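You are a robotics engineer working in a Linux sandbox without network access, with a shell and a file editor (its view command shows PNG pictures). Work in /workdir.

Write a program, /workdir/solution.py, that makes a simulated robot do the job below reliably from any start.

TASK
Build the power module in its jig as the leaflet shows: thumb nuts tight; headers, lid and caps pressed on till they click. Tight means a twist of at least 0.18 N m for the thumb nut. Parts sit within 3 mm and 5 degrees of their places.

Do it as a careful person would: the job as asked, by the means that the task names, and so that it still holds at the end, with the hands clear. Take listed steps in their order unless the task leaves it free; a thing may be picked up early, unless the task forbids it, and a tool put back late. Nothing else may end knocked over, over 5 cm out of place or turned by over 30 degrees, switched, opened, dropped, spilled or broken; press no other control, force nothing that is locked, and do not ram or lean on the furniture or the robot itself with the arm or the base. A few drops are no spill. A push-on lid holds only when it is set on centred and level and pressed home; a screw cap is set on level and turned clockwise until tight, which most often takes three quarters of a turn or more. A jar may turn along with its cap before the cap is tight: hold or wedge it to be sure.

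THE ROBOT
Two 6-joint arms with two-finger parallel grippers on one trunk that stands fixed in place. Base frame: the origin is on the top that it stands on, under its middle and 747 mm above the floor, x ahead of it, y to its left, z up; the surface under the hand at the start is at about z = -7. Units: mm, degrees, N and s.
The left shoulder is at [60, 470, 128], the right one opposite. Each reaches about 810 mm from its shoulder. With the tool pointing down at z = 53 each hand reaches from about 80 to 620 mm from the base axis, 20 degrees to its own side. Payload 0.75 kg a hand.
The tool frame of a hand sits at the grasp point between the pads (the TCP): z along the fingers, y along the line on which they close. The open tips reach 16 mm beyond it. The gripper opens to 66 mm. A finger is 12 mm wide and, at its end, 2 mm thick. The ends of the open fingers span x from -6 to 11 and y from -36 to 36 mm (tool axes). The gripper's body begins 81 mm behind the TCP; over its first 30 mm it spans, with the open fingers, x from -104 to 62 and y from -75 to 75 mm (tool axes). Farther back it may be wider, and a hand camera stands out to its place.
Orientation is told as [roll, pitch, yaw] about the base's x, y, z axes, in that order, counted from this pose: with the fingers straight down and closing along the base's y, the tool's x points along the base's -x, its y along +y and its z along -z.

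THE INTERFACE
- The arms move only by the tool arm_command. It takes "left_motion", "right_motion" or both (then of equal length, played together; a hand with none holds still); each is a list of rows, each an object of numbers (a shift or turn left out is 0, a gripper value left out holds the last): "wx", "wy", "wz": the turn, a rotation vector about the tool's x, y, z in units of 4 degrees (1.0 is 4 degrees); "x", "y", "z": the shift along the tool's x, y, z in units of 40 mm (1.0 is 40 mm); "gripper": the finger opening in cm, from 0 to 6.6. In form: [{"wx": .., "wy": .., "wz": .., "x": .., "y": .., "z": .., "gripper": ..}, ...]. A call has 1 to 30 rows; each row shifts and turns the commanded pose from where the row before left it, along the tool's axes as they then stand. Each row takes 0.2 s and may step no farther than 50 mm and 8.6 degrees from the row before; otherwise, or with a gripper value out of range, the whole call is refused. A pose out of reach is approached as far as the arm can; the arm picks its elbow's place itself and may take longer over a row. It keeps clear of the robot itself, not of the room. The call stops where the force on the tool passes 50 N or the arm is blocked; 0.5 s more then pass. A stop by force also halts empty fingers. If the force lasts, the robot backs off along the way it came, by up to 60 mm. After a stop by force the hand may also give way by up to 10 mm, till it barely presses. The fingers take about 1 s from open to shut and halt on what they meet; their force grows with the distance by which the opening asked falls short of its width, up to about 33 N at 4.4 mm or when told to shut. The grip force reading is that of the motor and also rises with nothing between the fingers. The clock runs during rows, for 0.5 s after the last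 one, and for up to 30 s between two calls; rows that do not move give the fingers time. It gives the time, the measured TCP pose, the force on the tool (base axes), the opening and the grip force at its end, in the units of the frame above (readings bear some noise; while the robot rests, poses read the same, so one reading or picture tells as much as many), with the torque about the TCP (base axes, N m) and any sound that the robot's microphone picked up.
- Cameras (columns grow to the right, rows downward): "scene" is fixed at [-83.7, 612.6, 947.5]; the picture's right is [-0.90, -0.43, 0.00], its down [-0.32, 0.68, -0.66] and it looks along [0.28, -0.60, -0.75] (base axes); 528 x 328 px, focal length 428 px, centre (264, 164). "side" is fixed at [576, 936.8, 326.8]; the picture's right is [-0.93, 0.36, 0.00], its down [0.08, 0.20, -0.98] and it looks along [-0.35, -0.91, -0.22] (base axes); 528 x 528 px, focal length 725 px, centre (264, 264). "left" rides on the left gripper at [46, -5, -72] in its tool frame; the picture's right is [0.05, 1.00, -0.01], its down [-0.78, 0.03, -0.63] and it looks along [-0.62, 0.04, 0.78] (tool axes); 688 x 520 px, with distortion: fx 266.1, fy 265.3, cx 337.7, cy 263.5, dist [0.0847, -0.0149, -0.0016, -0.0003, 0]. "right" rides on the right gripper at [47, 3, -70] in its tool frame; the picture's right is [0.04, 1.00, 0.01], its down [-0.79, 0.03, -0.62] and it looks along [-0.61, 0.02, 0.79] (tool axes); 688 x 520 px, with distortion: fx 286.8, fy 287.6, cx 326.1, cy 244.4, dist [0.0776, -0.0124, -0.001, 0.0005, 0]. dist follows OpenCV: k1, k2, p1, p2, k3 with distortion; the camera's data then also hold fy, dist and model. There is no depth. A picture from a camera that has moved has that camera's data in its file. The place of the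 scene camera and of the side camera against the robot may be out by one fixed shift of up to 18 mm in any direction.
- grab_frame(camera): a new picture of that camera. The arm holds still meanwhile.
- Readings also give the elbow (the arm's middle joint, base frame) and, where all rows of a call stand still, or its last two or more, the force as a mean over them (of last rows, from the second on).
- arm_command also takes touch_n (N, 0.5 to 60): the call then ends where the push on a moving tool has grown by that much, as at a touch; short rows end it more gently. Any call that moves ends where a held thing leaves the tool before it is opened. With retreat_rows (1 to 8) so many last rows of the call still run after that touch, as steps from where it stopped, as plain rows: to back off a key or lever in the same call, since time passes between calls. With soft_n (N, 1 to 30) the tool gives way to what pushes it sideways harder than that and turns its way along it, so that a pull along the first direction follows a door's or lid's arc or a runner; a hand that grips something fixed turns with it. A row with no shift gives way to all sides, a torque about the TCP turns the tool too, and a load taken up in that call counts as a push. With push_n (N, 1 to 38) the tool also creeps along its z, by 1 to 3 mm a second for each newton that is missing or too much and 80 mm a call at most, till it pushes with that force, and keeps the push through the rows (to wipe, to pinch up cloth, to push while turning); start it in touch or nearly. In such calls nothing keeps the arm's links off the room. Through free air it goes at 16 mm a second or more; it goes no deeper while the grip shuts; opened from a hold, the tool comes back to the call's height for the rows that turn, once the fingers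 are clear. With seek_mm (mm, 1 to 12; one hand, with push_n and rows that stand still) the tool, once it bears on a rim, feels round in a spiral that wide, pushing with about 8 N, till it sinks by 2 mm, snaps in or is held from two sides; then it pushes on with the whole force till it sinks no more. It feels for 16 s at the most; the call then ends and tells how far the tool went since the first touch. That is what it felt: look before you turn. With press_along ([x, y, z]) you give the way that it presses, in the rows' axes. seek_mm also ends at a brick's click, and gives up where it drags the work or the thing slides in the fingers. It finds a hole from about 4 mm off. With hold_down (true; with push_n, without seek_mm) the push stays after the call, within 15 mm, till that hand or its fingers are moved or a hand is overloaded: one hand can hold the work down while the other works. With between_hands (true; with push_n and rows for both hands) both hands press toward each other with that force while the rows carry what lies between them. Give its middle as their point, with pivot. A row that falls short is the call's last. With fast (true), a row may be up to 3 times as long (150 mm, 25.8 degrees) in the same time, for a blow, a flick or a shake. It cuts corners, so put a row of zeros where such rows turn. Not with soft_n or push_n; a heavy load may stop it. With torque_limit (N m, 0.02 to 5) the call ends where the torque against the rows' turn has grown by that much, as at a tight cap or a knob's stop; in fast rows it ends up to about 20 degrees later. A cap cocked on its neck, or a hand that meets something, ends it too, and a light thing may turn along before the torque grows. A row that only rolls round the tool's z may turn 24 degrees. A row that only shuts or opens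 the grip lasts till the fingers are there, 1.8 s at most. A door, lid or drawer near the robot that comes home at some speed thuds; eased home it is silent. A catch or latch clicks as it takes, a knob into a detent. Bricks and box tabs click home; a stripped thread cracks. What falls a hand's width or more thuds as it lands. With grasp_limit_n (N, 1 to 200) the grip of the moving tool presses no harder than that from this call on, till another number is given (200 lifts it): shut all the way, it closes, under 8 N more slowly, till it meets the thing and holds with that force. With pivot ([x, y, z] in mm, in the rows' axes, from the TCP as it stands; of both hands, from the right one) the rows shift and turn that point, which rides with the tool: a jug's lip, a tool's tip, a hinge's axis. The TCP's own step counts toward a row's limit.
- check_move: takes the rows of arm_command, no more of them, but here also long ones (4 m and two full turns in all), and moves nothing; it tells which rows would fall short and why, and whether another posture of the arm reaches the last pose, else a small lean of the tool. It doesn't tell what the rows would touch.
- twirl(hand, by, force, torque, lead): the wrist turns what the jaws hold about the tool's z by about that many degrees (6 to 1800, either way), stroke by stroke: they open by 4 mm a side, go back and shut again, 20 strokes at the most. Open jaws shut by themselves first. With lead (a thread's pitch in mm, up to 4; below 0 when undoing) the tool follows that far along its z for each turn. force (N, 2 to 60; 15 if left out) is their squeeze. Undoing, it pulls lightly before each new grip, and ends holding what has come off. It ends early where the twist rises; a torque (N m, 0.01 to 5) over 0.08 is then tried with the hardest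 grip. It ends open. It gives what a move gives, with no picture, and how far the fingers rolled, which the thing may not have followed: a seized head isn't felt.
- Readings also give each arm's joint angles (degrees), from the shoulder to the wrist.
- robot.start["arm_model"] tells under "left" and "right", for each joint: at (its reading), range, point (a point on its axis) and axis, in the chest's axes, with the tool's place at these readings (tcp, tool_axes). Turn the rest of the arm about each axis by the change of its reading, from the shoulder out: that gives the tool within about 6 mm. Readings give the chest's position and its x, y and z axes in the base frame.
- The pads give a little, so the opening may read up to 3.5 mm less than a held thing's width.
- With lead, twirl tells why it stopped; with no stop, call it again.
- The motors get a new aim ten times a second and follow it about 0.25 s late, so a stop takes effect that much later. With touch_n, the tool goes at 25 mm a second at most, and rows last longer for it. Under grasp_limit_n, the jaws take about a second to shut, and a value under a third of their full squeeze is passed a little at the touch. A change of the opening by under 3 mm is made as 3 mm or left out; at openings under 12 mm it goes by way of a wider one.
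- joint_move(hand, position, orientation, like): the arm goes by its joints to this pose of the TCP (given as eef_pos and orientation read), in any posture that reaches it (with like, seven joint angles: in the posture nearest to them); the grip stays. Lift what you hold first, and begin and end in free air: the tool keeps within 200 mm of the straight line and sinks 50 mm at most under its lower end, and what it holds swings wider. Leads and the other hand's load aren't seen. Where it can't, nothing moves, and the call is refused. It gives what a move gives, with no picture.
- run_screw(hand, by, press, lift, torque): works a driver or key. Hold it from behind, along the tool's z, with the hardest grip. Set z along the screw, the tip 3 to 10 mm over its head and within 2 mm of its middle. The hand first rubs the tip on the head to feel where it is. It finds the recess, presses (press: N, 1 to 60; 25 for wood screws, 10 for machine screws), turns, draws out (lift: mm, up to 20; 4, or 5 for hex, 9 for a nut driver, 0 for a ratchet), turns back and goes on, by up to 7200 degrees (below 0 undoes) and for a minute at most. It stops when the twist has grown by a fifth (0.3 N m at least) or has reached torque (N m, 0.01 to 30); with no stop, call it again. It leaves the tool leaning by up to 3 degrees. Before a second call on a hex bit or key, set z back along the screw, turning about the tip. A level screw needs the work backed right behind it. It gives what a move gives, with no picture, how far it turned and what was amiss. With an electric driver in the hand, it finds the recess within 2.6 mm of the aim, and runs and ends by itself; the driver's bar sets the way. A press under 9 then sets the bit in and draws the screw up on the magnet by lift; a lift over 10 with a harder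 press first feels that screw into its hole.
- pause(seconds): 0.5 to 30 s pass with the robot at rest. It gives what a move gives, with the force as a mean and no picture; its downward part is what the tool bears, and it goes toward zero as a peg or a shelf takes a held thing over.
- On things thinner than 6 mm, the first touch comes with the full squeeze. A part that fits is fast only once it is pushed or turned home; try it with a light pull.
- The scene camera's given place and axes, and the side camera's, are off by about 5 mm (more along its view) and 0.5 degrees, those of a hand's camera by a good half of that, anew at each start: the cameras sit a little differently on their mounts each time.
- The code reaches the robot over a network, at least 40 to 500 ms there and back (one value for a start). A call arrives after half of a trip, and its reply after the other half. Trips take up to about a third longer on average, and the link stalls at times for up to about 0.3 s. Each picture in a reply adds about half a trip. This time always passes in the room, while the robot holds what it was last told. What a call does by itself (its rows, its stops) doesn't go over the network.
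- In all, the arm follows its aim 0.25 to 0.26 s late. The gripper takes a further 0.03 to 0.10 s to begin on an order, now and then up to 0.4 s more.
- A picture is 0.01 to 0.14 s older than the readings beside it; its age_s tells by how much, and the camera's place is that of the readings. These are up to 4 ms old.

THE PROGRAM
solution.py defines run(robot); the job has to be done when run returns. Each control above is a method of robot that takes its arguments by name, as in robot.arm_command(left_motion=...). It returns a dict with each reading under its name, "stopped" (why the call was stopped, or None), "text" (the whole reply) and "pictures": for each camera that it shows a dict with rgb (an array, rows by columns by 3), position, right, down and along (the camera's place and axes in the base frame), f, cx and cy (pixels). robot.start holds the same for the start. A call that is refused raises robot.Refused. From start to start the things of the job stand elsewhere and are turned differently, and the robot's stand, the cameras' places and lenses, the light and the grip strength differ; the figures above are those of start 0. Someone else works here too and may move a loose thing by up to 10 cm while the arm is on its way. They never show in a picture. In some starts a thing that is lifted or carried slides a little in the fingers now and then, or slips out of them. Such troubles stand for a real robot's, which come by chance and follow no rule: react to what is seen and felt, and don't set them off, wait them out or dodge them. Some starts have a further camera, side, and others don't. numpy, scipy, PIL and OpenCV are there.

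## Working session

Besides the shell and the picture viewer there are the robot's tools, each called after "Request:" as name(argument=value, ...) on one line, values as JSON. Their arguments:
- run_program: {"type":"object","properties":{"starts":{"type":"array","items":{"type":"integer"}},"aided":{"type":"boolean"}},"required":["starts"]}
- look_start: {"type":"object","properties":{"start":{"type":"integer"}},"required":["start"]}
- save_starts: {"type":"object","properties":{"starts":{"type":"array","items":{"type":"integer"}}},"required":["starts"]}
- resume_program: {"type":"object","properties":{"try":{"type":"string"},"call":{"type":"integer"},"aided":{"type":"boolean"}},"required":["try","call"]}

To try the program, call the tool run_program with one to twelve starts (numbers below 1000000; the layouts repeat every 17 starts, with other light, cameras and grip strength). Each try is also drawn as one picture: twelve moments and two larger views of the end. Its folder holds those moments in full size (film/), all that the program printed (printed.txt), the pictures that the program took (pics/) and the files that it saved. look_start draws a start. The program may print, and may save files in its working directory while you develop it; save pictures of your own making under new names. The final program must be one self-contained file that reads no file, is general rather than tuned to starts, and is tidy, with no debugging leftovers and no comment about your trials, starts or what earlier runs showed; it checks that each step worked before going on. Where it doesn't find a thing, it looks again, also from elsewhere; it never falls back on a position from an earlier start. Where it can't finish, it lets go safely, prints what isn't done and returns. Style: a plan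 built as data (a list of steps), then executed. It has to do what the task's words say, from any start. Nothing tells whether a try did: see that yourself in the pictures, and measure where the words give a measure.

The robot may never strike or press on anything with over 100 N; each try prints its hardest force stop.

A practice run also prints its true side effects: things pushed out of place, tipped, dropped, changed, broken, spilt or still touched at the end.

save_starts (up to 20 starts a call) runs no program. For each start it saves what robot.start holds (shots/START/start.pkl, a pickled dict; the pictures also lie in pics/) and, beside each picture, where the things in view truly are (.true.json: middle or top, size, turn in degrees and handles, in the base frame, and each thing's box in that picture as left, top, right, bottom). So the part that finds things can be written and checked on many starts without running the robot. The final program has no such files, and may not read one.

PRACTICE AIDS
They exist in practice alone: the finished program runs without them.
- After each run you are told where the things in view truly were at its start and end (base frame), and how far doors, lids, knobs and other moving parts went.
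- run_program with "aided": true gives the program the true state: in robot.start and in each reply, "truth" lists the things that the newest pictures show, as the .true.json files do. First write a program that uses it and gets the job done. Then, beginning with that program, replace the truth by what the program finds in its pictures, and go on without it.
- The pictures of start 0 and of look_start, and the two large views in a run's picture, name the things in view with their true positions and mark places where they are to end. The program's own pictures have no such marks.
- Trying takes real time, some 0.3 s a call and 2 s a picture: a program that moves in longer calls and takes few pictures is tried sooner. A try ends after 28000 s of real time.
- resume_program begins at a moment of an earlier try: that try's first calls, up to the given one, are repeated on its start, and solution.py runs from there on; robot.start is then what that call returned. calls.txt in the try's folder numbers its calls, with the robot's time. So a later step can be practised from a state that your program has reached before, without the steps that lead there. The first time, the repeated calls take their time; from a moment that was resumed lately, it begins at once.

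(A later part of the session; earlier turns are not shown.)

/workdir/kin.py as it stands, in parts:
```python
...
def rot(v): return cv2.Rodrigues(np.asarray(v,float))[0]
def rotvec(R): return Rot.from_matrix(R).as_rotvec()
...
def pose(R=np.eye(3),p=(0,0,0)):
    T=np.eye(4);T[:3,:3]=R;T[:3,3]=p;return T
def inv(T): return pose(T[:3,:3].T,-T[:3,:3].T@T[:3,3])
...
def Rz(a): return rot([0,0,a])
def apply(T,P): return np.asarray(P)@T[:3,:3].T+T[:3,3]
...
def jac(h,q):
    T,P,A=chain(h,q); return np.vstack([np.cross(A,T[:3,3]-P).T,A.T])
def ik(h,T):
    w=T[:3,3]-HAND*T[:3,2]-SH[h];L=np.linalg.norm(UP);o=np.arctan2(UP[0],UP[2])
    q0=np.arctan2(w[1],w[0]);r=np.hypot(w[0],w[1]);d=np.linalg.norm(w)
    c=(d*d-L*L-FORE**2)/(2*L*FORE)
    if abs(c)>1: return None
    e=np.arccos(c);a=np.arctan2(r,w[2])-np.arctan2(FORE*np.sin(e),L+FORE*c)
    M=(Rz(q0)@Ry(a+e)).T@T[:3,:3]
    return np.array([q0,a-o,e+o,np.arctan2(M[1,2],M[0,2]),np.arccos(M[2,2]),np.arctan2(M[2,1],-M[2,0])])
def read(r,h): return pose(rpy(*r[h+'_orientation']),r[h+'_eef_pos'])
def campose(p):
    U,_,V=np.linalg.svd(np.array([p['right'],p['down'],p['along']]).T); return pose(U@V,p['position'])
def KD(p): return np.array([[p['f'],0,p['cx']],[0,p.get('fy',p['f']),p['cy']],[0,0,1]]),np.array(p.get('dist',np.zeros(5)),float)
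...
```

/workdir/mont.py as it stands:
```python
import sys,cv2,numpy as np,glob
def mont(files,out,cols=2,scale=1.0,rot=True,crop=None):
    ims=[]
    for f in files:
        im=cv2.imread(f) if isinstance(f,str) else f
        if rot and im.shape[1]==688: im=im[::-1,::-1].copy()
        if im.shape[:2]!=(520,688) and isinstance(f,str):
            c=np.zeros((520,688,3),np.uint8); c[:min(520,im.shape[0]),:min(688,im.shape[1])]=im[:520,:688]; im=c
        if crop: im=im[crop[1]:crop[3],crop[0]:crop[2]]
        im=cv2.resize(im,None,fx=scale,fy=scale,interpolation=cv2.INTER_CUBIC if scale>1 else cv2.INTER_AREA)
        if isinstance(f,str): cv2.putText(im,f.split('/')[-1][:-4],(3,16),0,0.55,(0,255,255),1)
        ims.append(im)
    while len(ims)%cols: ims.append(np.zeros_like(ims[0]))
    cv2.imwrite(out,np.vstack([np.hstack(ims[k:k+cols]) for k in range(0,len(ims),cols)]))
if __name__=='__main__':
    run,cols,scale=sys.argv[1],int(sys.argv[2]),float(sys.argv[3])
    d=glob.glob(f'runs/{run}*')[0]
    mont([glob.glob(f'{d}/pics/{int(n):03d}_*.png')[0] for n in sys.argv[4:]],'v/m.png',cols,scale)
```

Request:
run_program(starts=[0,17,34])

```text
start 0: the program ran to its end; ended at 566 s after 434 calls; force stops 0; side effects: none; picture: runs/003_start0/film.png
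truly, at the start (base frame, mm): copper base plate middle [313.0, 196.0, 8.0], turned -92.0 degrees; module housing middle [199.0, 226.0, 7.0], turned 133.0 degrees; chip substrate middle [437.0, -349.0, 10.0], turned 180.0 degrees; chip substrate middle [300.0, -266.0, 16.0], turned -151.0 degrees; chip substrate middle [194.0, -455.0, 13.0], turned -128.0 degrees; thumb nut middle [427.0, -471.0, 5.0], turned -18.0 degrees; thumb nut middle [386.0, -217.0, 5.0], turned -141.0 degrees; blue signal header middle [40.0, -145.0, -4.0], turned 38.0 degrees; green signal header middle [306.0, -328.0, 2.0], turned 152.0 degrees; yellow signal header middle [0.0, -193.0, -4.0], turned 30.0 degrees; module lid middle [448.0, 82.0, 4.0], turned -96.0 degrees; terminal cap middle [59.0, -305.0, -1.0], turned -160.0 degrees; terminal cap middle [163.0, -97.0, -1.0], turned -75.0 degrees; terminal cap middle [75.0, -53.0, -1.0], turned -23.0 degrees; leaflet middle [573.0, -106.0, 125.0], turned -102.0 degrees
truly, at the end (base frame, mm): copper base plate middle [313.0, 196.0, 8.0], turned -92.0 degrees; module housing middle [199.0, 226.0, 7.0], turned 133.0 degrees; chip substrate middle [437.0, -349.0, 10.0], turned 180.0 degrees; chip substrate middle [300.0, -266.0, 16.0], turned -151.0 degrees; chip substrate middle [194.0, -455.0, 13.0], turned -128.0 degrees; thumb nut middle [427.0, -471.0, 5.0], turned -18.0 degrees; thumb nut middle [386.0, -217.0, 5.0], turned -141.0 degrees; blue signal header middle [40.0, -145.0, -4.0], turned 38.0 degrees; green signal header middle [306.0, -328.0, 2.0], turned 152.0 degrees; yellow signal header middle [0.0, -193.0, -4.0], turned 30.0 degrees; module lid middle [448.0, 82.0, 4.0], turned -96.0 degrees; terminal cap middle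 [59.0, -305.0, -1.0], turned -160.0 degrees; terminal cap middle [163.0, -97.0, -1.0], turned -75.0 degrees; terminal cap middle [75.0, -53.0, -1.0], turned -23.0 degrees; leaflet middle [573.0, -106.0, 125.0], turned -102.0 degrees
{'stopped': None, 'text': 'every row is in reach', 'every row is in reach': '', 'pictures': {}}
{'stopped': None, 'text': 'right hand would fall short: row 1 (row 1: joint 5 at its end (1 is at the shoulder); short by 602.0 mm and 0.0 degrees; no clear posture reaches the last pose from here)', 'right hand would fall short': 'row 1 (row 1: joint 5 at its end (1 is at the shoulder); short by 602.0 mm and 0.0 degrees; no clear posture reaches the last pose from here)', 'pictures': {}}

start 17: the program ran to its end; ended at 509 s after 434 calls; force stops 0; side effects: none; picture: runs/003_start17/film.png
truly, at the start (base frame, mm): copper base plate middle [313.0, 196.0, 8.0], turned -92.0 degrees; module housing middle [199.0, 226.0, 7.0], turned 132.0 degrees; chip substrate middle [437.0, -349.0, 10.0], turned 180.0 degrees; chip substrate middle [300.0, -266.0, 16.0], turned -151.0 degrees; chip substrate middle [195.0, -455.0, 13.0], turned -126.0 degrees; thumb nut middle [427.0, -471.0, 5.0], turned -18.0 degrees; thumb nut middle [386.0, -217.0, 5.0], turned -141.0 degrees; blue signal header middle [40.0, -145.0, -4.0], turned 38.0 degrees; green signal header middle [306.0, -328.0, 2.0], turned 152.0 degrees; yellow signal header middle [0.0, -193.0, -4.0], turned 30.0 degrees; module lid middle [448.0, 82.0, 4.0], turned -96.0 degrees; terminal cap middle [59.0, -305.0, -1.0], turned -160.0 degrees; terminal cap middle [163.0, -97.0, -1.0], turned -75.0 degrees; terminal cap middle [75.0, -53.0, -1.0], turned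 -23.0 degrees; leaflet middle [573.0, -106.0, 125.0], turned -102.0 degrees
truly, at the end (base frame, mm): copper base plate middle [313.0, 196.0, 8.0], turned -92.0 degrees; module housing middle [199.0, 226.0, 7.0], turned 132.0 degrees; chip substrate middle [437.0, -349.0, 10.0], turned 180.0 degrees; chip substrate middle [300.0, -266.0, 16.0], turned -151.0 degrees; chip substrate middle [195.0, -455.0, 13.0], turned -126.0 degrees; thumb nut middle [427.0, -471.0, 5.0], turned -18.0 degrees; thumb nut middle [386.0, -217.0, 5.0], turned -141.0 degrees; blue signal header middle [40.0, -145.0, -4.0], turned 38.0 degrees; green signal header middle [306.0, -328.0, 2.0], turned 152.0 degrees; yellow signal header middle [0.0, -193.0, -4.0], turned 30.0 degrees; module lid middle [448.0, 82.0, 4.0], turned -96.0 degrees; terminal cap middle [59.0, -305.0, -1.0], turned -160.0 degrees; terminal cap middle [163.0, -97.0, -1.0], turned -75.0 degrees; terminal cap middle [75.0, -53.0, -1.0], turned -23.0 degrees; leaflet middle [573.0, -106.0, 125.0], turned -102.0 degrees
{'stopped': None, 'text': 'every row is in reach', 'every row is in reach': '', 'pictures': {}}
{'stopped': None, 'text': 'right hand would fall short: row 1 (row 1: the arm is stretched; short by 596.0 mm and 0.0 degrees; no clear posture reaches the last pose from here)', 'right hand would fall short': 'row 1 (row 1: the arm is stretched; short by 596.0 mm and 0.0 degrees; no clear posture reaches the last pose from here)', 'pictures': {}}
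stopped in row 7 (right hand): the arm was blocked (hand on the other arm); the commanded pose is now the measured one

start 34: the program ran to its end; ended at 519 s after 434 calls; force stops 0; side effects: none; picture: runs/003_start34/film.png
truly, at the start (base frame, mm): copper base plate middle [313.0, 196.0, 8.0], turned -92.0 degrees; module housing middle [199.0, 226.0, 7.0], turned 132.0 degrees; chip substrate middle [437.0, -349.0, 10.0], turned 180.0 degrees; chip substrate middle [300.0, -266.0, 16.0], turned -151.0 degrees; chip substrate middle [194.0, -455.0, 13.0], turned -128.0 degrees; thumb nut middle [427.0, -471.0, 5.0], turned -18.0 degrees; thumb nut middle [386.0, -217.0, 5.0], turned -141.0 degrees; blue signal header middle [40.0, -145.0, -4.0], turned 38.0 degrees; green signal header middle [306.0, -328.0, 2.0], turned 152.0 degrees; yellow signal header middle [0.0, -193.0, -4.0], turned 30.0 degrees; module lid middle [448.0, 82.0, 4.0], turned -96.0 degrees; terminal cap middle [59.0, -305.0, -1.0], turned -160.0 degrees; terminal cap middle [163.0, -97.0, -1.0], turned -75.0 degrees; terminal cap middle [75.0, -53.0, -1.0], turned -23.0 degrees; leaflet middle [573.0, -106.0, 125.0], turned -102.0 degrees
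truly, at the end (base frame, mm): copper base plate middle [313.0, 196.0, 8.0], turned -92.0 degrees; module housing middle [199.0, 226.0, 7.0], turned 132.0 degrees; chip substrate middle [437.0, -349.0, 10.0], turned 180.0 degrees; chip substrate middle [300.0, -266.0, 16.0], turned -151.0 degrees; chip substrate middle [194.0, -455.0, 13.0], turned -128.0 degrees; thumb nut middle [427.0, -471.0, 5.0], turned -18.0 degrees; thumb nut middle [386.0, -217.0, 5.0], turned -141.0 degrees; blue signal header middle [40.0, -145.0, -4.0], turned 38.0 degrees; green signal header middle [306.0, -328.0, 2.0], turned 152.0 degrees; yellow signal header middle [0.0, -193.0, -4.0], turned 30.0 degrees; module lid middle [448.0, 82.0, 4.0], turned -96.0 degrees; terminal cap middle [59.0, -305.0, -1.0], turned -160.0 degrees; terminal cap middle [163.0, -97.0, -1.0], turned -75.0 degrees; terminal cap middle [75.0, -53.0, -1.0], turned -23.0 degrees; leaflet middle [573.0, -106.0, 125.0], turned -102.0 degrees
{'stopped': None, 'text': 'every row is in reach', 'every row is in reach': '', 'pictures': {}}
{'stopped': None, 'text': 'right hand would fall short: row 1 (row 1: joint 3, 5 at its end (1 is at the shoulder); short by 583.0 mm and 0.0 degrees; no clear posture reaches the last pose from here)', 'right hand would fall short': 'row 1 (row 1: joint 3, 5 at its end (1 is at the shoulder); short by 583.0 mm and 0.0 degrees; no clear posture reaches the last pose from here)', 'pictures': {}}
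stopped in row 7 (right hand): the arm was blocked (hand on the other arm); the commanded pose is now the measured one
```

```bash
cd /workdir; ls -la --time-style=full-iso runs/*/log.pkl runs/*/solution.py; df -h /workdir
```

```text
-rw-r--r-- 1 agent agent  24370650 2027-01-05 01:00:00.459410881 +0000 runs/002_start0/log.pkl
-rw-r--r-- 1 agent agent      2908 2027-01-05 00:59:18.199290824 +0000 runs/002_start0/solution.py
-rw-r--r-- 1 agent agent 201212952 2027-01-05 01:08:27.427429410 +0000 runs/003_start0/log.pkl
-rw-r--r-- 1 agent agent      2000 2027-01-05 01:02:30.137108973 +0000 runs/003_start0/solution.py
-rw-r--r-- 1 agent agent 201221430 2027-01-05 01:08:12.827428877 +0000 runs/003_start17/log.pkl
-rw-r--r-- 1 agent agent      2000 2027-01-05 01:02:30.404859637 +0000 runs/003_start17/solution.py
-rw-r--r-- 1 agent agent 201221996 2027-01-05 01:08:08.979428736 +0000 runs/003_start34/log.pkl
-rw-r--r-- 1 agent agent      2000 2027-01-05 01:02:30.876581379 +0000 runs/003_start34/solution.py
Filesystem      Size  Used Avail Use% Mounted on
/dev/vda        252G  2.4G   79G   3% /
```

```bash
cd /workdir; cat > an1.py <<'E'
from kin import *
import pickle,sys
np.set_printoptions(precision=2,suppress=True,linewidth=200)
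def plot(panels,out,w=300,h=220,cols=6):
    ims=[]
    for name,x,y,*c in panels:
        im=np.full((h,w,3),255,np.uint8);x=np.array(x);y=np.array(y)
        X=(x-x.min())/(np.ptp(x)+1e-9)*(w-20)+10;Y=h-18-(y-y.min())/(np.ptp(y)+1e-9)*(h-38)
        for i,(a,b) in enumerate(zip(X,Y)): cv2.circle(im,(int(a),int(b)),2,(0,0,220) if c and c[0][i] else (200,0,0),-1)
        cv2.putText(im,'%s y %.2f..%.2f'%(name,y.min(),y.max()),(2,12),0,.4,(0,0,0));cv2.putText(im,'x %.2f..%.2f'%(x.min(),x.max()),(2,h-3),0,.4,(0,0,0));im[:,-1]=0;im[-1]=0
        ims.append(im)
    while len(ims)%cols: ims.append(ims[0]*0)
    cv2.imwrite(out,np.vstack([np.hstack(ims[k:k+cols]) for k in range(0,len(ims),cols)]))
if __name__=='__main__':
  P=[]
  for s,h in ((0,'right'),(0,'left'),(17,'left'),(34,'left')):
    L=[e for e in pickle.load(open(f'runs/003_start{s}/log.pkl','rb')) if e['h']==h]
    q=np.array([ik(h,read(e['r'],h)) for e in L]);qc=np.array([ik(h,e['cmd']) for e in L])
    tau=np.array([jac(h,a).T@np.r_[np.array(e['r'][h+'_mean force'])/1000,e['r'][h+'_moment']] for a,e in zip(q,L)])
    er=np.degrees(q-qc);dq=np.degrees(np.diff(q,axis=0,prepend=q[:1]))
    for j in range(6): P.append((f'{s}{h} j{j} err/dq',np.clip(dq[:,j],-2,2),er[:,j],np.arange(len(L))>60))
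    if s==0:
      for j in range(6): P.append((f'{s}{h} j{j} tau/err',er[:,j],tau[:,j],np.arange(len(L))>60))
    print([(e['r'][h+'_grip_width'],e['r'][h+'_gripper_force']) for e in L[112:119]])
    D=np.array([(inv(read(e['r'],h))@campose(e['pics'][h]))[:3,3] for e in L if 'pics' in e]);print(D.mean(0),D.std(0))
  plot(P,'v/m.png')
E
python3 an1.py
```

```text
[(50.0, 0.0), (40.0, 0.1), (30.0, 0.0), (20.0, 0.2), (10.0, 0.1), (0.0, 26.0), (66.0, 0.0)]
[ 46.82   2.89 -70.47] [0.17 0.16 0.18]
[(50.0, 0.0), (40.0, 0.1), (30.0, 0.1), (20.0, 0.2), (10.0, 0.0), (0.0, 25.6), (66.0, 0.1)]
[ 44.52  -5.4  -71.47] [0.15 0.17 0.16]
[(50.0, 0.1), (39.9, 0.1), (30.0, 0.0), (19.9, 0.1), (10.1, 0.1), (0.0, 24.5), (65.9, 0.0)]
[ 48.46  -0.78 -71.69] [0.16 0.15 0.16]
[(50.0, 0.1), (40.0, 0.1), (30.0, 0.1), (20.0, 0.1), (10.0, 0.0), (0.0, 26.4), (66.0, 0.0)]
[ 46.62  -6.66 -69.22] [0.16 0.17 0.14]
```

View /workdir/v/m.png

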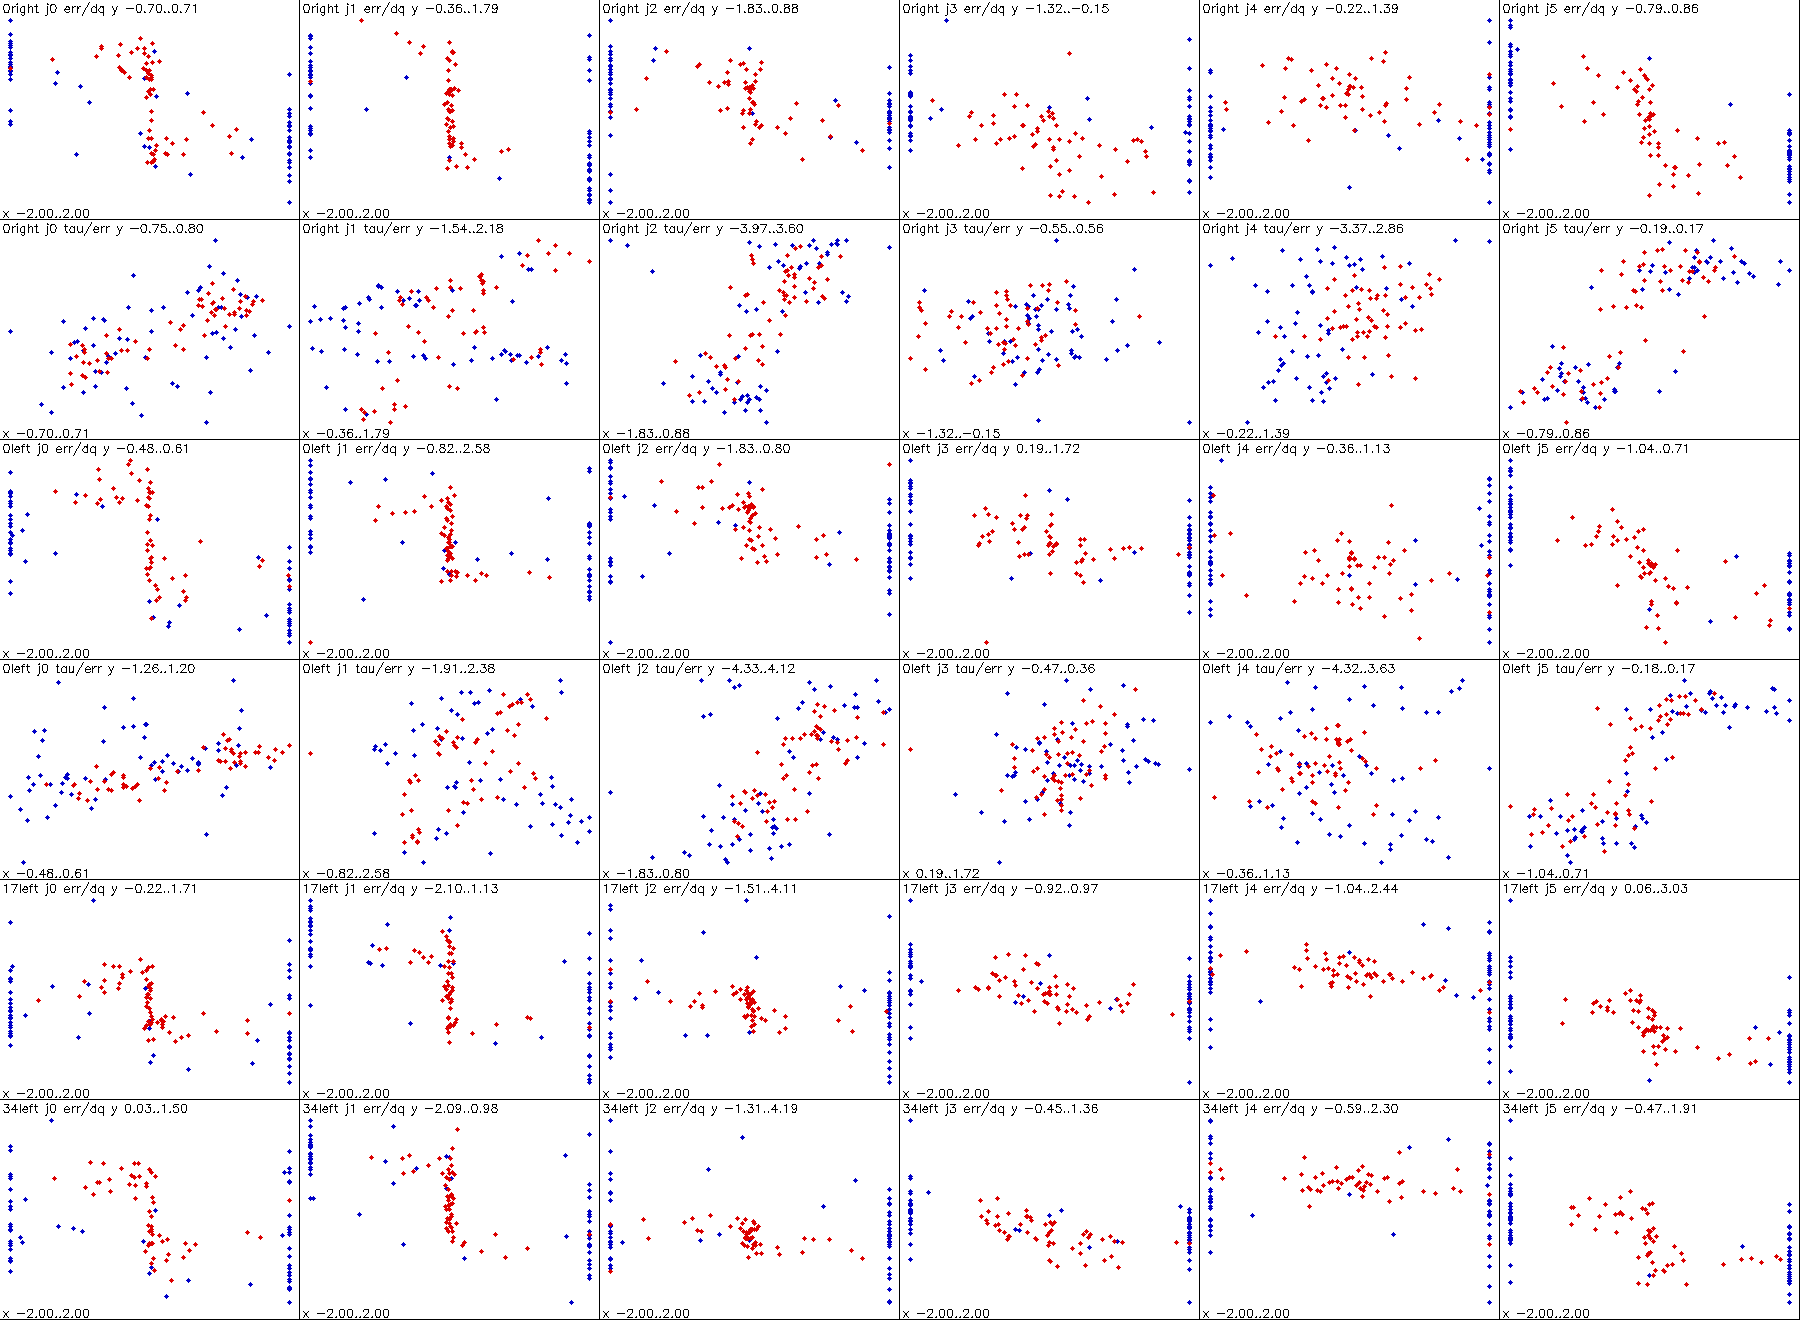

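```bash
cd /workdir; cat > an2.py <<'E'
from kin import *
from mont import mont
import pickle,sys
np.set_printoptions(precision=2,suppress=True,linewidth=200)
def proj(p,C,P):
    K,D=KD(p);X=apply(inv(C),P);X=X.reshape(-1,3);n=X[:,:2]/np.maximum(X[:,2:],1e-3);r=(n*n).sum(1,keepdims=True);r=np.minimum(r,4)
    x,y=n[:,:1],n[:,1:]
    n=n*(1+D[0]*r+D[1]*r*r)+np.c_[2*D[2]*x*y+D[3]*(r+2*x*x),D[2]*(r+2*y*y)+2*D[3]*x*y]
    return n*[K[0,0],K[1,1]]+K[:2,2]
def rect(p,C,T,ext,res):
    u,v=np.meshgrid(np.arange(ext[0],ext[1],res),np.arange(ext[3],ext[2],-res))
    m=proj(p,C,apply(T,np.c_[u.ravel(),v.ravel(),0*u.ravel()])).reshape(*u.shape,2).astype(np.float32)
    return cv2.remap(p['rgb'][...,::-1],m,None,cv2.INTER_CUBIC)
if __name__=='__main__':
    L=[e for e in pickle.load(open(f'runs/003_start0/log.pkl','rb')) if 'pics' in e]
    ims=[]
    for e in L[0:6]+L[88:94]:
        p=e['pics'][e['h']];ims.append(rect(p,campose(p),pose(Rz(np.radians(-102)),[245,-90,0]),(-150,150,-100,100),0.7))
    mont(ims,'v/m.png',4,1,False)
    ims=[]
    for s in (0,17,34):
        L=[e for e in pickle.load(open(f'runs/003_start{s}/log.pkl','rb')) if 'side' in e.get('pics',{})]
        for e in (L[3],L[13]):
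            p=e['pics']['side'];u=proj(p,campose(p),apply(read(e['r'],e['h']),[0,0,-80]))[0]
            ims.append(cv2.getRectSubPix(p['rgb'][...,::-1].copy(),(220,220),tuple(u)))
    mont(ims,'v/m1.png',3,2.2,False)
E
python3 an2.py
```

```text
(no output)
```

View /workdir/v/m.png

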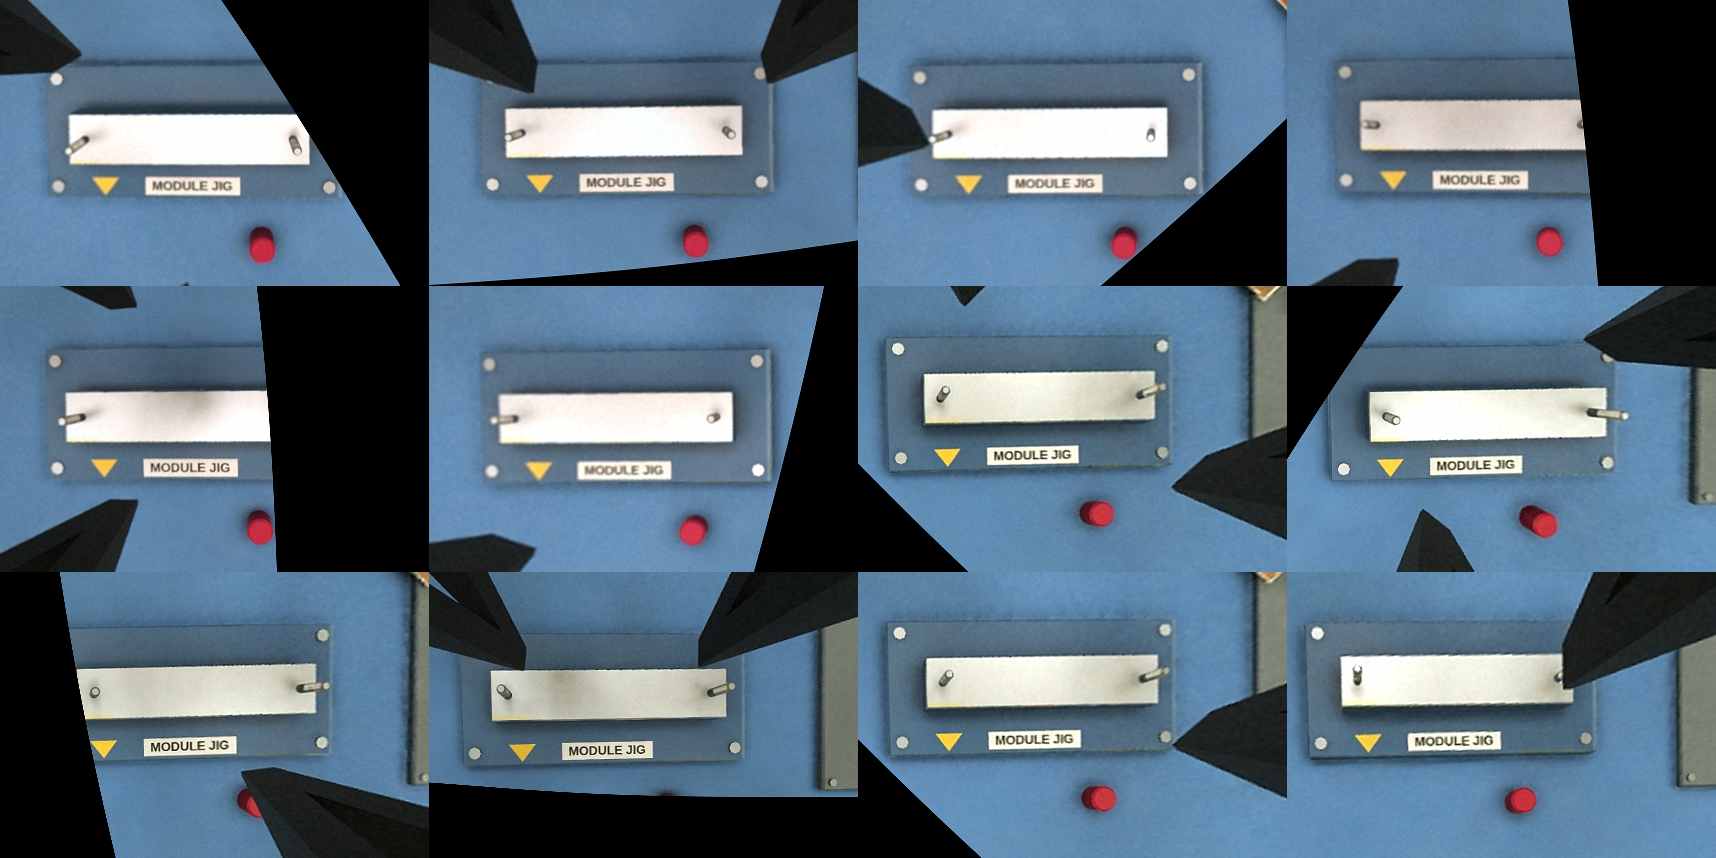

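View /workdir/v/m1.png

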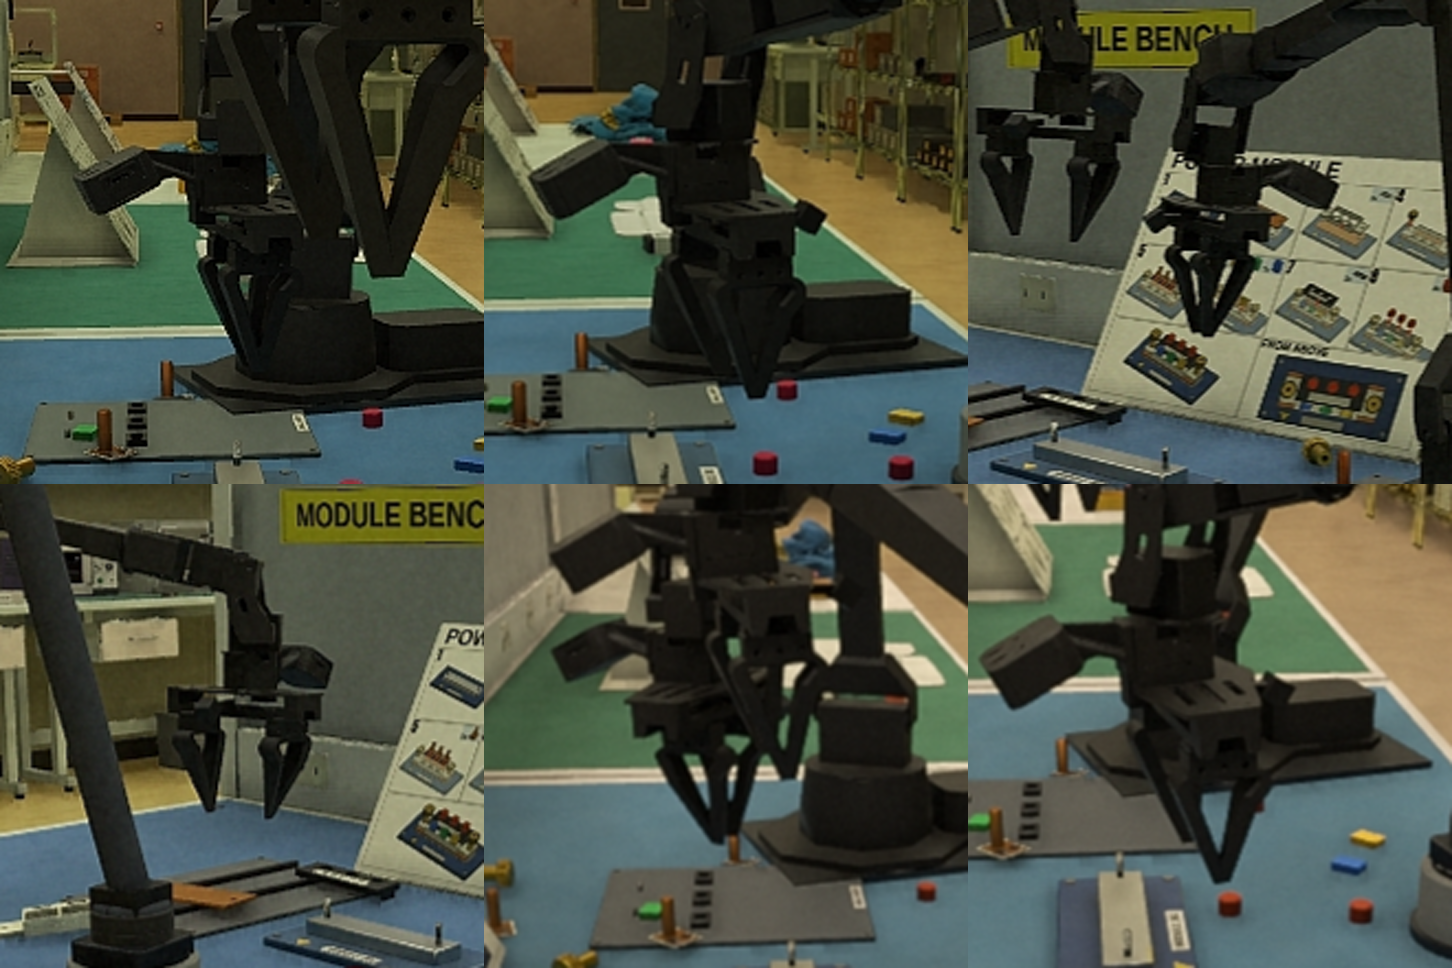

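```bash
cd /workdir; cat > vis0.py <<'E'
from kin import *
def unit(v): return v/np.linalg.norm(v,axis=-1,keepdims=True)
def box(x0,x1,y0,y1): return np.array([[x0,y0],[x1,y0],[x1,y1],[x0,y1]],float)
def cbox(w,d,x=0,y=0): return box(x-w/2,x+w/2,y-d/2,y+d/2)
def disc(d,x=0,y=0): return (x,y,d/2)
def outline(o,step,like=None):
    like=o if like is None else like
    if isinstance(o,tuple):
        n=max(10,int(6.3*like[2]/min(step,2.5)));a=np.arange(n)*2*np.pi/n;N=np.c_[np.cos(a),np.sin(a)]
        return o[:2]+o[2]*N,N
    P=[];N=[]
    for a,b,l in zip(o,np.roll(o,-1,0),np.linalg.norm(like-np.roll(like,-1,0),axis=1)):
        n=max(3,int(l/step));t=(np.arange(n)+.75)/(n+.5);P.append(a+t[:,None]*(b-a));d=unit(b-a);N.append(np.tile([d[1],-d[0]],(n,1)))
    return np.vstack(P),np.vstack(N)
def lift(P,z): return np.c_[P,np.full(len(P),float(z))]
Z=np.array([0,0,1.])
class Shape:
    def __init__(s,solids,marks=(),step=3,like=None):
        s.solids=solids;s.marks=marks;E=[];s.cyl=[];pl=[];s.first=[];like=like or s
        for (o,z0,z1,*fl),lk in zip(solids,like.solids):
            fl=fl[0] if fl else 'tbs'
            P,N=outline(o,step,lk[0]);N=lift(N,0);T=np.cross(Z,N)
            if 't' in fl: E.append(np.c_[lift(P,z1),T,N,0*N+Z])
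            if 'b' in fl: E.append(np.c_[lift(P,z0),T,N,0*N-Z])
            k=int((lk[2]-lk[1])/min(step,2.5));zs=z0+(z1-z0)*(np.arange(k)+.75)/(k+.5) if k>1 and 's' in fl else []
            if isinstance(o,tuple):
                s.cyl+=[(*o,z,sg) for z in zs for sg in (-1,1)]
                a=np.arange(12)*np.pi/6;n=np.c_[np.cos(a),np.sin(a)];d=n@o[:2]+o[2]*.965
            else:
                e=unit(np.roll(o,-1,0)-o);n=np.c_[e[:,1],-e[:,0]];d=(n*o).sum(1)
                for z in zs: E.append(np.c_[lift(o,z),0*lift(o,0)+Z,lift(n,0),lift(np.roll(n,1,0),0)])
            s.first.append(sum(map(len,pl)));pl.append(np.vstack([np.c_[lift(n,0),d],[0,0,1,z1],[0,0,-1,-z0]]))
        for (o,z,*f),lk in zip(marks,like.marks):
            P,N=outline(o,step,lk[0]);N=lift(N,0);f=Z*(f[0] if f else 1);E.append(np.c_[lift(P,z),np.cross(Z,N),0*N+f,0*N+f])
        s.E=np.vstack(E);s.cyl=np.array(s.cyl).reshape(-1,5);s.planes=np.vstack(pl)
    def hides(s,P,eye,grow=-.15):
        a=P@s.planes[:,:3].T-s.planes[:,3]-grow;b=(eye-P)@s.planes[:,:3].T
        b=np.where(abs(b)<1e-9,1e-9,b);t=-a/b
        lo=np.maximum.reduceat(np.where(b<0,t,0),s.first,1);hi=np.minimum.reduceat(np.where(b>0,t,1),s.first,1)
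        return (np.maximum(lo,0)<np.minimum(hi,1)).any(1)
    def edges(s,eye,test=True):
        P,T=s.E[:,:3],s.E[:,3:6];v=unit(eye-P);a=(v*s.E[:,6:9]).sum(1);b=(v*s.E[:,9:]).sum(1)
        ok=np.maximum(a,b)>.08
        c=s.cyl;d=eye[:2]-c[:,:2];ang=np.arctan2(d[:,1],d[:,0])+c[:,4]*np.arccos(np.minimum(1,c[:,2]/(np.hypot(*d.T)+1e-9)))
        Q=np.c_[c[:,0]+c[:,2]*np.cos(ang),c[:,1]+c[:,2]*np.sin(ang),c[:,3]]
        P=np.vstack([P,Q]);T=np.vstack([T,0*Q+Z]);ok=np.r_[ok,np.ones(len(Q),bool)]
        if test:
            ok&=abs((unit(eye-P)*T).sum(1))<.97
            ok[ok]=~s.hides(P[ok],eye)
        return P,T,ok
class Pic:
    def __init__(s,p):
        s.K,s.D=KD(p);s.rgb=p['rgb'];s.C=campose(p)
    def proj(s,X):
        D=s.D;n=X[...,:2]/np.maximum(X[...,2:],1e-3);x,y=n[...,0],n[...,1];r=np.minimum(x*x+y*y,4);k=1+D[0]*r+D[1]*r*r
        return np.stack([(x*k+2*D[2]*x*y+D[3]*(r+2*x*x))*s.K[0,0]+s.K[0,2],(y*k+D[2]*(r+2*y*y)+2*D[3]*x*y)*s.K[1,1]+s.K[1,2]],-1)
    def prep(s):
        s.f=cv2.GaussianBlur(s.rgb.astype(np.float32),(0,0),.6)
        gx=cv2.Sobel(s.f,-1,1,0)/8;gy=cv2.Sobel(s.f,-1,0,1)/8
        s.J=np.dstack([(gx*gx-gy*gy).sum(2),2*(gx*gy).sum(2)]);s.J/=(np.linalg.norm(s.J,axis=2,keepdims=True)+100)
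        s.dark=cv2.dilate(cv2.morphologyEx((s.f.max(2)<48).astype(np.uint8),cv2.MORPH_OPEN,np.ones((9,9))),np.ones((15,15)))>0
    def free(s): del s.f,s.J,s.dark
    def samples(s,sh,M,dark=True):
        P,T,ok=sh.edges(inv(M)[:3,3]);X=apply(M,P);u=s.proj(X);t=unit(s.proj(X+.1*T@M[:3,:3].T)-u+1e-12);n=np.c_[t[:,1],-t[:,0]]
        H,W=s.rgb.shape[:2];ok&=(X[:,2]>10)&(u>4).all(1)&(u<[W-5,H-5]).all(1)
        i=np.flatnonzero(ok)
        if dark: i=i[~s.dark[u[i,1].astype(int),u[i,0].astype(int)]]
        return i,X[i],u[i],n[i]
    def shift(s,u,n,r):
        J=np.pad(s.J,((r,r),(r,r),(0,0)));S=0
        for (x,y),(a,b) in zip(np.rint(u).astype(int),n): S=S+J[y:y+2*r+1,x:x+2*r+1]@np.float32([a*a-b*b,2*a*b])
        S=cv2.GaussianBlur(S,(0,0),1.5 if r>12 else .7);k=np.unravel_index(S.argmax(),S.shape);return np.array(k[::-1])-r,S.max()/len(u)
    def match(s,u,n,r):
        d=np.arange(-r-1,r+1.01,.5);t=np.c_[-n[:,1],n[:,0]]
        pr=sum(cv2.remap(s.f,(u[:,None]+d[:,None]*n[:,None]+k*t[:,None]).astype(np.float32),None,cv2.INTER_CUBIC) for k in (-1,0,1))/3
        g=np.linalg.norm(pr[:,2:]-pr[:,:-2],axis=2);a,b,c=g[:,:-2],g[:,1:-1],g[:,2:];d=d[2:-2]
        sc=np.where((b>=a)&(b>c),np.sqrt(b)*np.exp(-.5*(d/(.6*r))**2),0);k=sc.argmax(1);j=np.arange(len(u))
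        a,b,c=a[j,k],b[j,k],c[j,k];off=d[k]+.25*(a-c)/np.minimum(a-2*b+c,-1e-6)
        return np.clip(off,-r-1,r+1),np.where(sc[j,k]>0,b*b/(b*b+150),0)*(b>3)
    def jac(s,X,n):
        u=s.proj(X);G=np.stack([((s.proj(X+e)-u)*n).sum(1) for e in np.eye(3)*.01],1)*100
        return np.c_[G,np.cross(X,G)]
    def draw(s,items,k=2,dark=False):
        im=cv2.resize(s.rgb[...,::-1],None,fx=k,fy=k,interpolation=cv2.INTER_CUBIC)
        for sh,M in items:
            for p in s.samples(sh,M,dark)[2]: cv2.circle(im,tuple(np.rint(((p+.5)*k-.5)*16).astype(int)),16,(255,0,255),-1,cv2.LINE_AA,4)
        return im
def twist(x): return pose(rot(x[3:6]),x[:3])
def untwist(T): return np.r_[T[:3,3],rotvec(T[:3,:3])]
def track(p,items,V,radii=(6,4,3,2,2),r0=0,sig=(10,.05),dark=True):
    """V: world to camera"""
    tot=np.zeros(6);L0=np.diag(np.repeat(sig,3)**-2.)
    for it,r in enumerate(radii):
        S=[p.samples(sh,V@T,dark) for sh,T in items];X,u,n=[np.vstack([a[k] for a in S]) for k in (1,2,3)]
        if len(u)<20: return None
        sft=p.shift(u,n,r0)[0] if r0 and it==0 else np.zeros(2)
        off,w=p.match(u+sft,n,r);off+=n@sft;J=p.jac(X,n);x=np.zeros(6);e=off-n@sft
        for _ in range(5):
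            W=w/(1+(e/(.25*r))**2)**2;H=J.T@(J*W[:,None])/.25;x=np.linalg.solve(H+L0,J.T@(W*off)/.25-L0@tot);e=off-J@x
        V=twist(x)@V;tot+=x
    k=np.cumsum([0]+[len(a[0]) for a in S]);m=u+off[:,None]*n
    return V,H,W.sum()/len(W),[(a[0],m[i:j],n[i:j],w[i:j]) for a,i,j in zip(S,k,k[1:])]
def bundle(build,par,pics,Vs,obs,fixed=(),prior=3.):
    names=[k for k in par if k not in fixed];base=build(par,None)
    alt=[build({**par,k:par[k]+.01},base) for k in names];A=np.eye(len(names))/prior**2;b=np.zeros(len(names));es=[]
    for p,V,ob in zip(pics,Vs,obs):
        if ob is None: continue
        pts=lambda items:np.vstack([apply(V@T,sh.edges(inv(V@T)[:3,3],False)[0][o[0]]) for (sh,T),o in zip(items,ob)])
        X=pts(base);m,n=[np.vstack([o[k] for o in ob]) for k in (1,2)];w=np.concatenate([o[3] for o in ob])
        e=((m-p.proj(X))*n).sum(1);W=w/(1+(e/.8)**2)/.25;J=p.jac(X,n);G=np.stack([((pts(a)-X)*J[:,:3]).sum(1)*100 for a in alt],1)
        Hi=np.linalg.inv(J.T@(J*W[:,None])+np.eye(6)*1e-3);B=G.T@(J*W[:,None])
        A+=G.T@(G*W[:,None])-B@Hi@B.T;b+=G.T@(W*e)-B@Hi@J.T@(W*e);es.append(e[w>.5])
    x=np.linalg.solve(A,b);print('median |e|',np.median(abs(np.concatenate(es))).round(3),'views',len(es))
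    return {**par,**{k:par[k]+v for k,v in zip(names,x)}}
E
cat > an3.py <<'E'
from vis0 import *
from mont import mont
from an2 import rect
import pickle
np.set_printoptions(precision=2,suppress=True,linewidth=200)
par=dict(sx=91,sy=36,sd=8,zs=7,zb=6,bl=146,bw=32,zt=21,st=66,sdia=5,sz=38,lw=64,lh=12,ly=-36,tx=-59,tw=18,ty0=-30,ty1=-43)
def jig(d,like=None):
    g=type('o',(),d)
    return Shape([(cbox(g.bl,g.bw),g.zb,g.zt,'t')]+[(disc(g.sdia,k*g.st),g.zt,g.sz,'s') for k in (-1,1)],
      [(disc(g.sd,a*g.sx,b*g.sy),g.zs) for a in (-1,1) for b in (-1,1)]+[(cbox(g.lw,g.lh,0,g.ly),g.zb),(np.array([[g.tx-g.tw/2,g.ty0],[g.tx,g.ty1],[g.tx+g.tw/2,g.ty0]]),g.zb)],3,like)
TJ=pose(Rz(np.radians(-102)),[250,-75,-7.3])
def build(d,like): return [(jig(d,like and like[0][0]),TJ)]
if __name__=='__main__':
    L=[e for e in pickle.load(open(f'runs/003_start0/log.pkl','rb')) if 'pics' in e]
    idx=list(range(0,40))+list(range(88,128));pics=[Pic(L[i]['pics'][L[i]['h']]) for i in idx];Vs=[inv(p.C) for p in pics]
    for it in range(6):
        items=build(par,None);obs=[];sc=[]
        for i,p in enumerate(pics):
            p.prep();r=track(p,items,inv(p.C),(8,6,5,4,3),45) if it in (0,3) else track(p,items,Vs[i],(4,3) if it<3 else (3,2));p.free()
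            if r: Vs[i]=r[0]
            sc.append(r[2] if r else 0);obs.append(r[3] if r and r[2]>(.3 if it<2 else .6) else None)
        par=bundle(build,par,pics,Vs,obs,('zb','sx'));print({k:round(float(v),2) for k,v in par.items()})
    print(np.array(sc))
    pickle.dump((par,idx,Vs,sc),open('jig0.pkl','wb'))
    for i,p,V in list(zip(idx,pics,Vs))[::6]:
        T=read(L[i]['r'],L[i]['h']);Tt=inv(V)@inv(p.C)@T
        print(i,np.degrees(ik(L[i]['h'],T)).round(0),Tt[:3,3]-T[:3,3],np.degrees(rotvec(Tt[:3,:3]@T[:3,:3].T)),np.degrees(rotvec(T[:3,:3].T@Tt[:3,:3])))
    R=[rect(L[i]['pics'][L[i]['h']],inv(V),TJ@pose(p=(0,0,5)),(-450,450,-150,300),.6) for i,V,s in zip(idx,Vs,sc) if s>.7]
    R=np.array(R[::2],np.float32);R[R.max(3)<45]=np.nan
    cv2.imwrite('v/m.png',np.nan_to_num(np.nanmean(R,0)))
E
time python3 an3.py 2>/dev/null
```

```text
median |e| 0.143 views 80
{'sx': 91.0, 'sy': 35.99, 'sd': 7.71, 'zs': 7.17, 'zb': 6.0, 'bl': 146.16, 'bw': 31.74, 'zt': 20.77, 'st': 65.77, 'sdia': 5.15, 'sz': 35.24, 'lw': 63.94, 'lh': 12.01, 'ly': -35.93, 'tx': -59.14, 'tw': 18.58, 'ty0': -30.26, 'ty1': -42.58}
median |e| 0.118 views 80
{'sx': 91.0, 'sy': 36.07, 'sd': 7.64, 'zs': 7.23, 'zb': 6.0, 'bl': 146.47, 'bw': 31.54, 'zt': 20.52, 'st': 65.63, 'sdia': 5.27, 'sz': 34.78, 'lw': 63.92, 'lh': 11.99, 'ly': -35.98, 'tx': -59.16, 'tw': 18.75, 'ty0': -30.37, 'ty1': -42.56}
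median |e| 0.115 views 75
{'sx': 91.0, 'sy': 36.22, 'sd': 7.66, 'zs': 7.22, 'zb': 6.0, 'bl': 147.08, 'bw': 31.4, 'zt': 20.06, 'st': 65.56, 'sdia': 5.36, 'sz': 33.61, 'lw': 63.9, 'lh': 12.01, 'ly': -36.15, 'tx': -59.15, 'tw': 18.77, 'ty0': -30.54, 'ty1': -42.73}
median |e| 0.116 views 79
{'sx': 91.0, 'sy': 36.35, 'sd': 7.71, 'zs': 7.15, 'zb': 6.0, 'bl': 148.06, 'bw': 31.29, 'zt': 19.67, 'st': 65.54, 'sdia': 5.42, 'sz': 34.2, 'lw': 63.9, 'lh': 12.01, 'ly': -36.3, 'tx': -59.14, 'tw': 18.76, 'ty0': -30.71, 'ty1': -42.89}
median |e| 0.093 views 68
{'sx': 91.0, 'sy': 36.36, 'sd': 7.74, 'zs': 7.13, 'zb': 6.0, 'bl': 149.4, 'bw': 31.24, 'zt': 19.43, 'st': 65.54, 'sdia': 5.41, 'sz': 33.67, 'lw': 63.92, 'lh': 12.01, 'ly': -36.36, 'tx': -59.15, 'tw': 18.73, 'ty0': -30.77, 'ty1': -42.94}
median |e| 0.093 views 70
{'sx': 91.0, 'sy': 36.38, 'sd': 7.75, 'zs': 7.14, 'zb': 6.0, 'bl': 150.85, 'bw': 31.24, 'zt': 19.32, 'st': 65.55, 'sdia': 5.4, 'sz': 32.39, 'lw': 63.92, 'lh': 12.01, 'ly': -36.39, 'tx': -59.16, 'tw': 18.73, 'ty0': -30.8, 'ty1': -42.97}
[0.49 0.8  0.78 0.81 0.84 0.76 0.51 0.84 0.76 0.61 0.83 0.83 0.77 0.86 0.48 0.83 0.86 0.73 0.79 0.82 0.8  0.8  0.85 0.76 0.83 0.51 0.76 0.8  0.5  0.81 0.8  0.81 0.83 0.51 0.82 0.73 0.79 0.85 0.77
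 0.83 0.56 0.84 0.8  0.68 0.84 0.83 0.86 0.66 0.67 0.69 0.66 0.73 0.79 0.78 0.63 0.79 0.83 0.87 0.85 0.46 0.79 0.83 0.84 0.85 0.83 0.55 0.79 0.76 0.77 0.77 0.77 0.74 0.78 0.86 0.51 0.81 0.73 0.78
 0.85 0.82]
0 [ 55.  26.  69.   8.  95. -53.] [-12.5  -12.79  -7.41] [ 4.13 -1.53 -1.41] [ 2.78 -3.65  0.62]
6 [ 53.  24.  70.   8.  95. -96.] [-10.51 -11.08  -6.91] [ 3.62 -1.52 -1.74] [ 4.09 -0.79  1.05]
12 [ 60.   4.  90.  -2.  83. -46.] [ -3.25  -2.38 -14.79] [ 2.96  1.   -0.41] [-0.11 -3.09  0.6 ]
18 [ 71.  35.  50. -13. 112. -75.] [ -5.54  -5.07 -12.25] [ 2.1   0.44 -0.02] [ 1.4  -1.62  0.08]
24 [47. 10. 95. 30. 77. 72.] [-5.78  2.82 -8.84] [ 0.86  0.57 -0.92] [-0.84  0.86  0.69]
30 [ 60.  41.  36.   1. 116. -92.] [ -8.66  -2.63 -12.79] [ 1.58  0.13 -0.2 ] [ 1.33 -0.88 -0.03]
36 [62. 20. 73.  3. 97. -8.] [ -6.94  -3.   -12.04] [ 2.12  0.36 -0.47] [-1.12 -1.89  0.15]
90 [-69.  42.  46.   0.  88.  25.] [-8.72  0.38 -7.46] [-0.8   2.2  -1.54] [ 2.23 -1.01  1.36]
96 [-70.  26.  61.   3.  78.  80.] [ -5.35   8.32 -11.95] [-2.21  1.55 -1.3 ] [-1.17 -2.69  0.63]
102 [-70.  41.  53.  -1.  82.  74.] [-3.46 10.45 -5.47] [-1.26  1.68 -1.27] [ 0.02 -2.17  1.13]
108 [-60.  49.  41. -21.  92. -86.] [-7.46 -5.2  -2.09] [-3.32  1.66 -1.36] [1.66 2.93 2.07]
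114 [-64.  47.  44.  -9.  88.  30.] [-9.51  0.44 -3.91] [-1.79  1.78 -1.49] [ 1.81 -1.72  1.53]
120 [-63.  38.  55. -12.  86. -42.] [-11.25  -5.22  -4.25] [-2.42  1.74 -1.35] [2.69 1.04 1.55]
126 [-74.  36.  46.  -1.  90. -92.] [-4.86 -6.8  -9.05] [-0.89  2.37 -1.81] [0.04 2.78 1.42]
real	0m27.437s
user	0m31.208s
sys	0m2.057s
```

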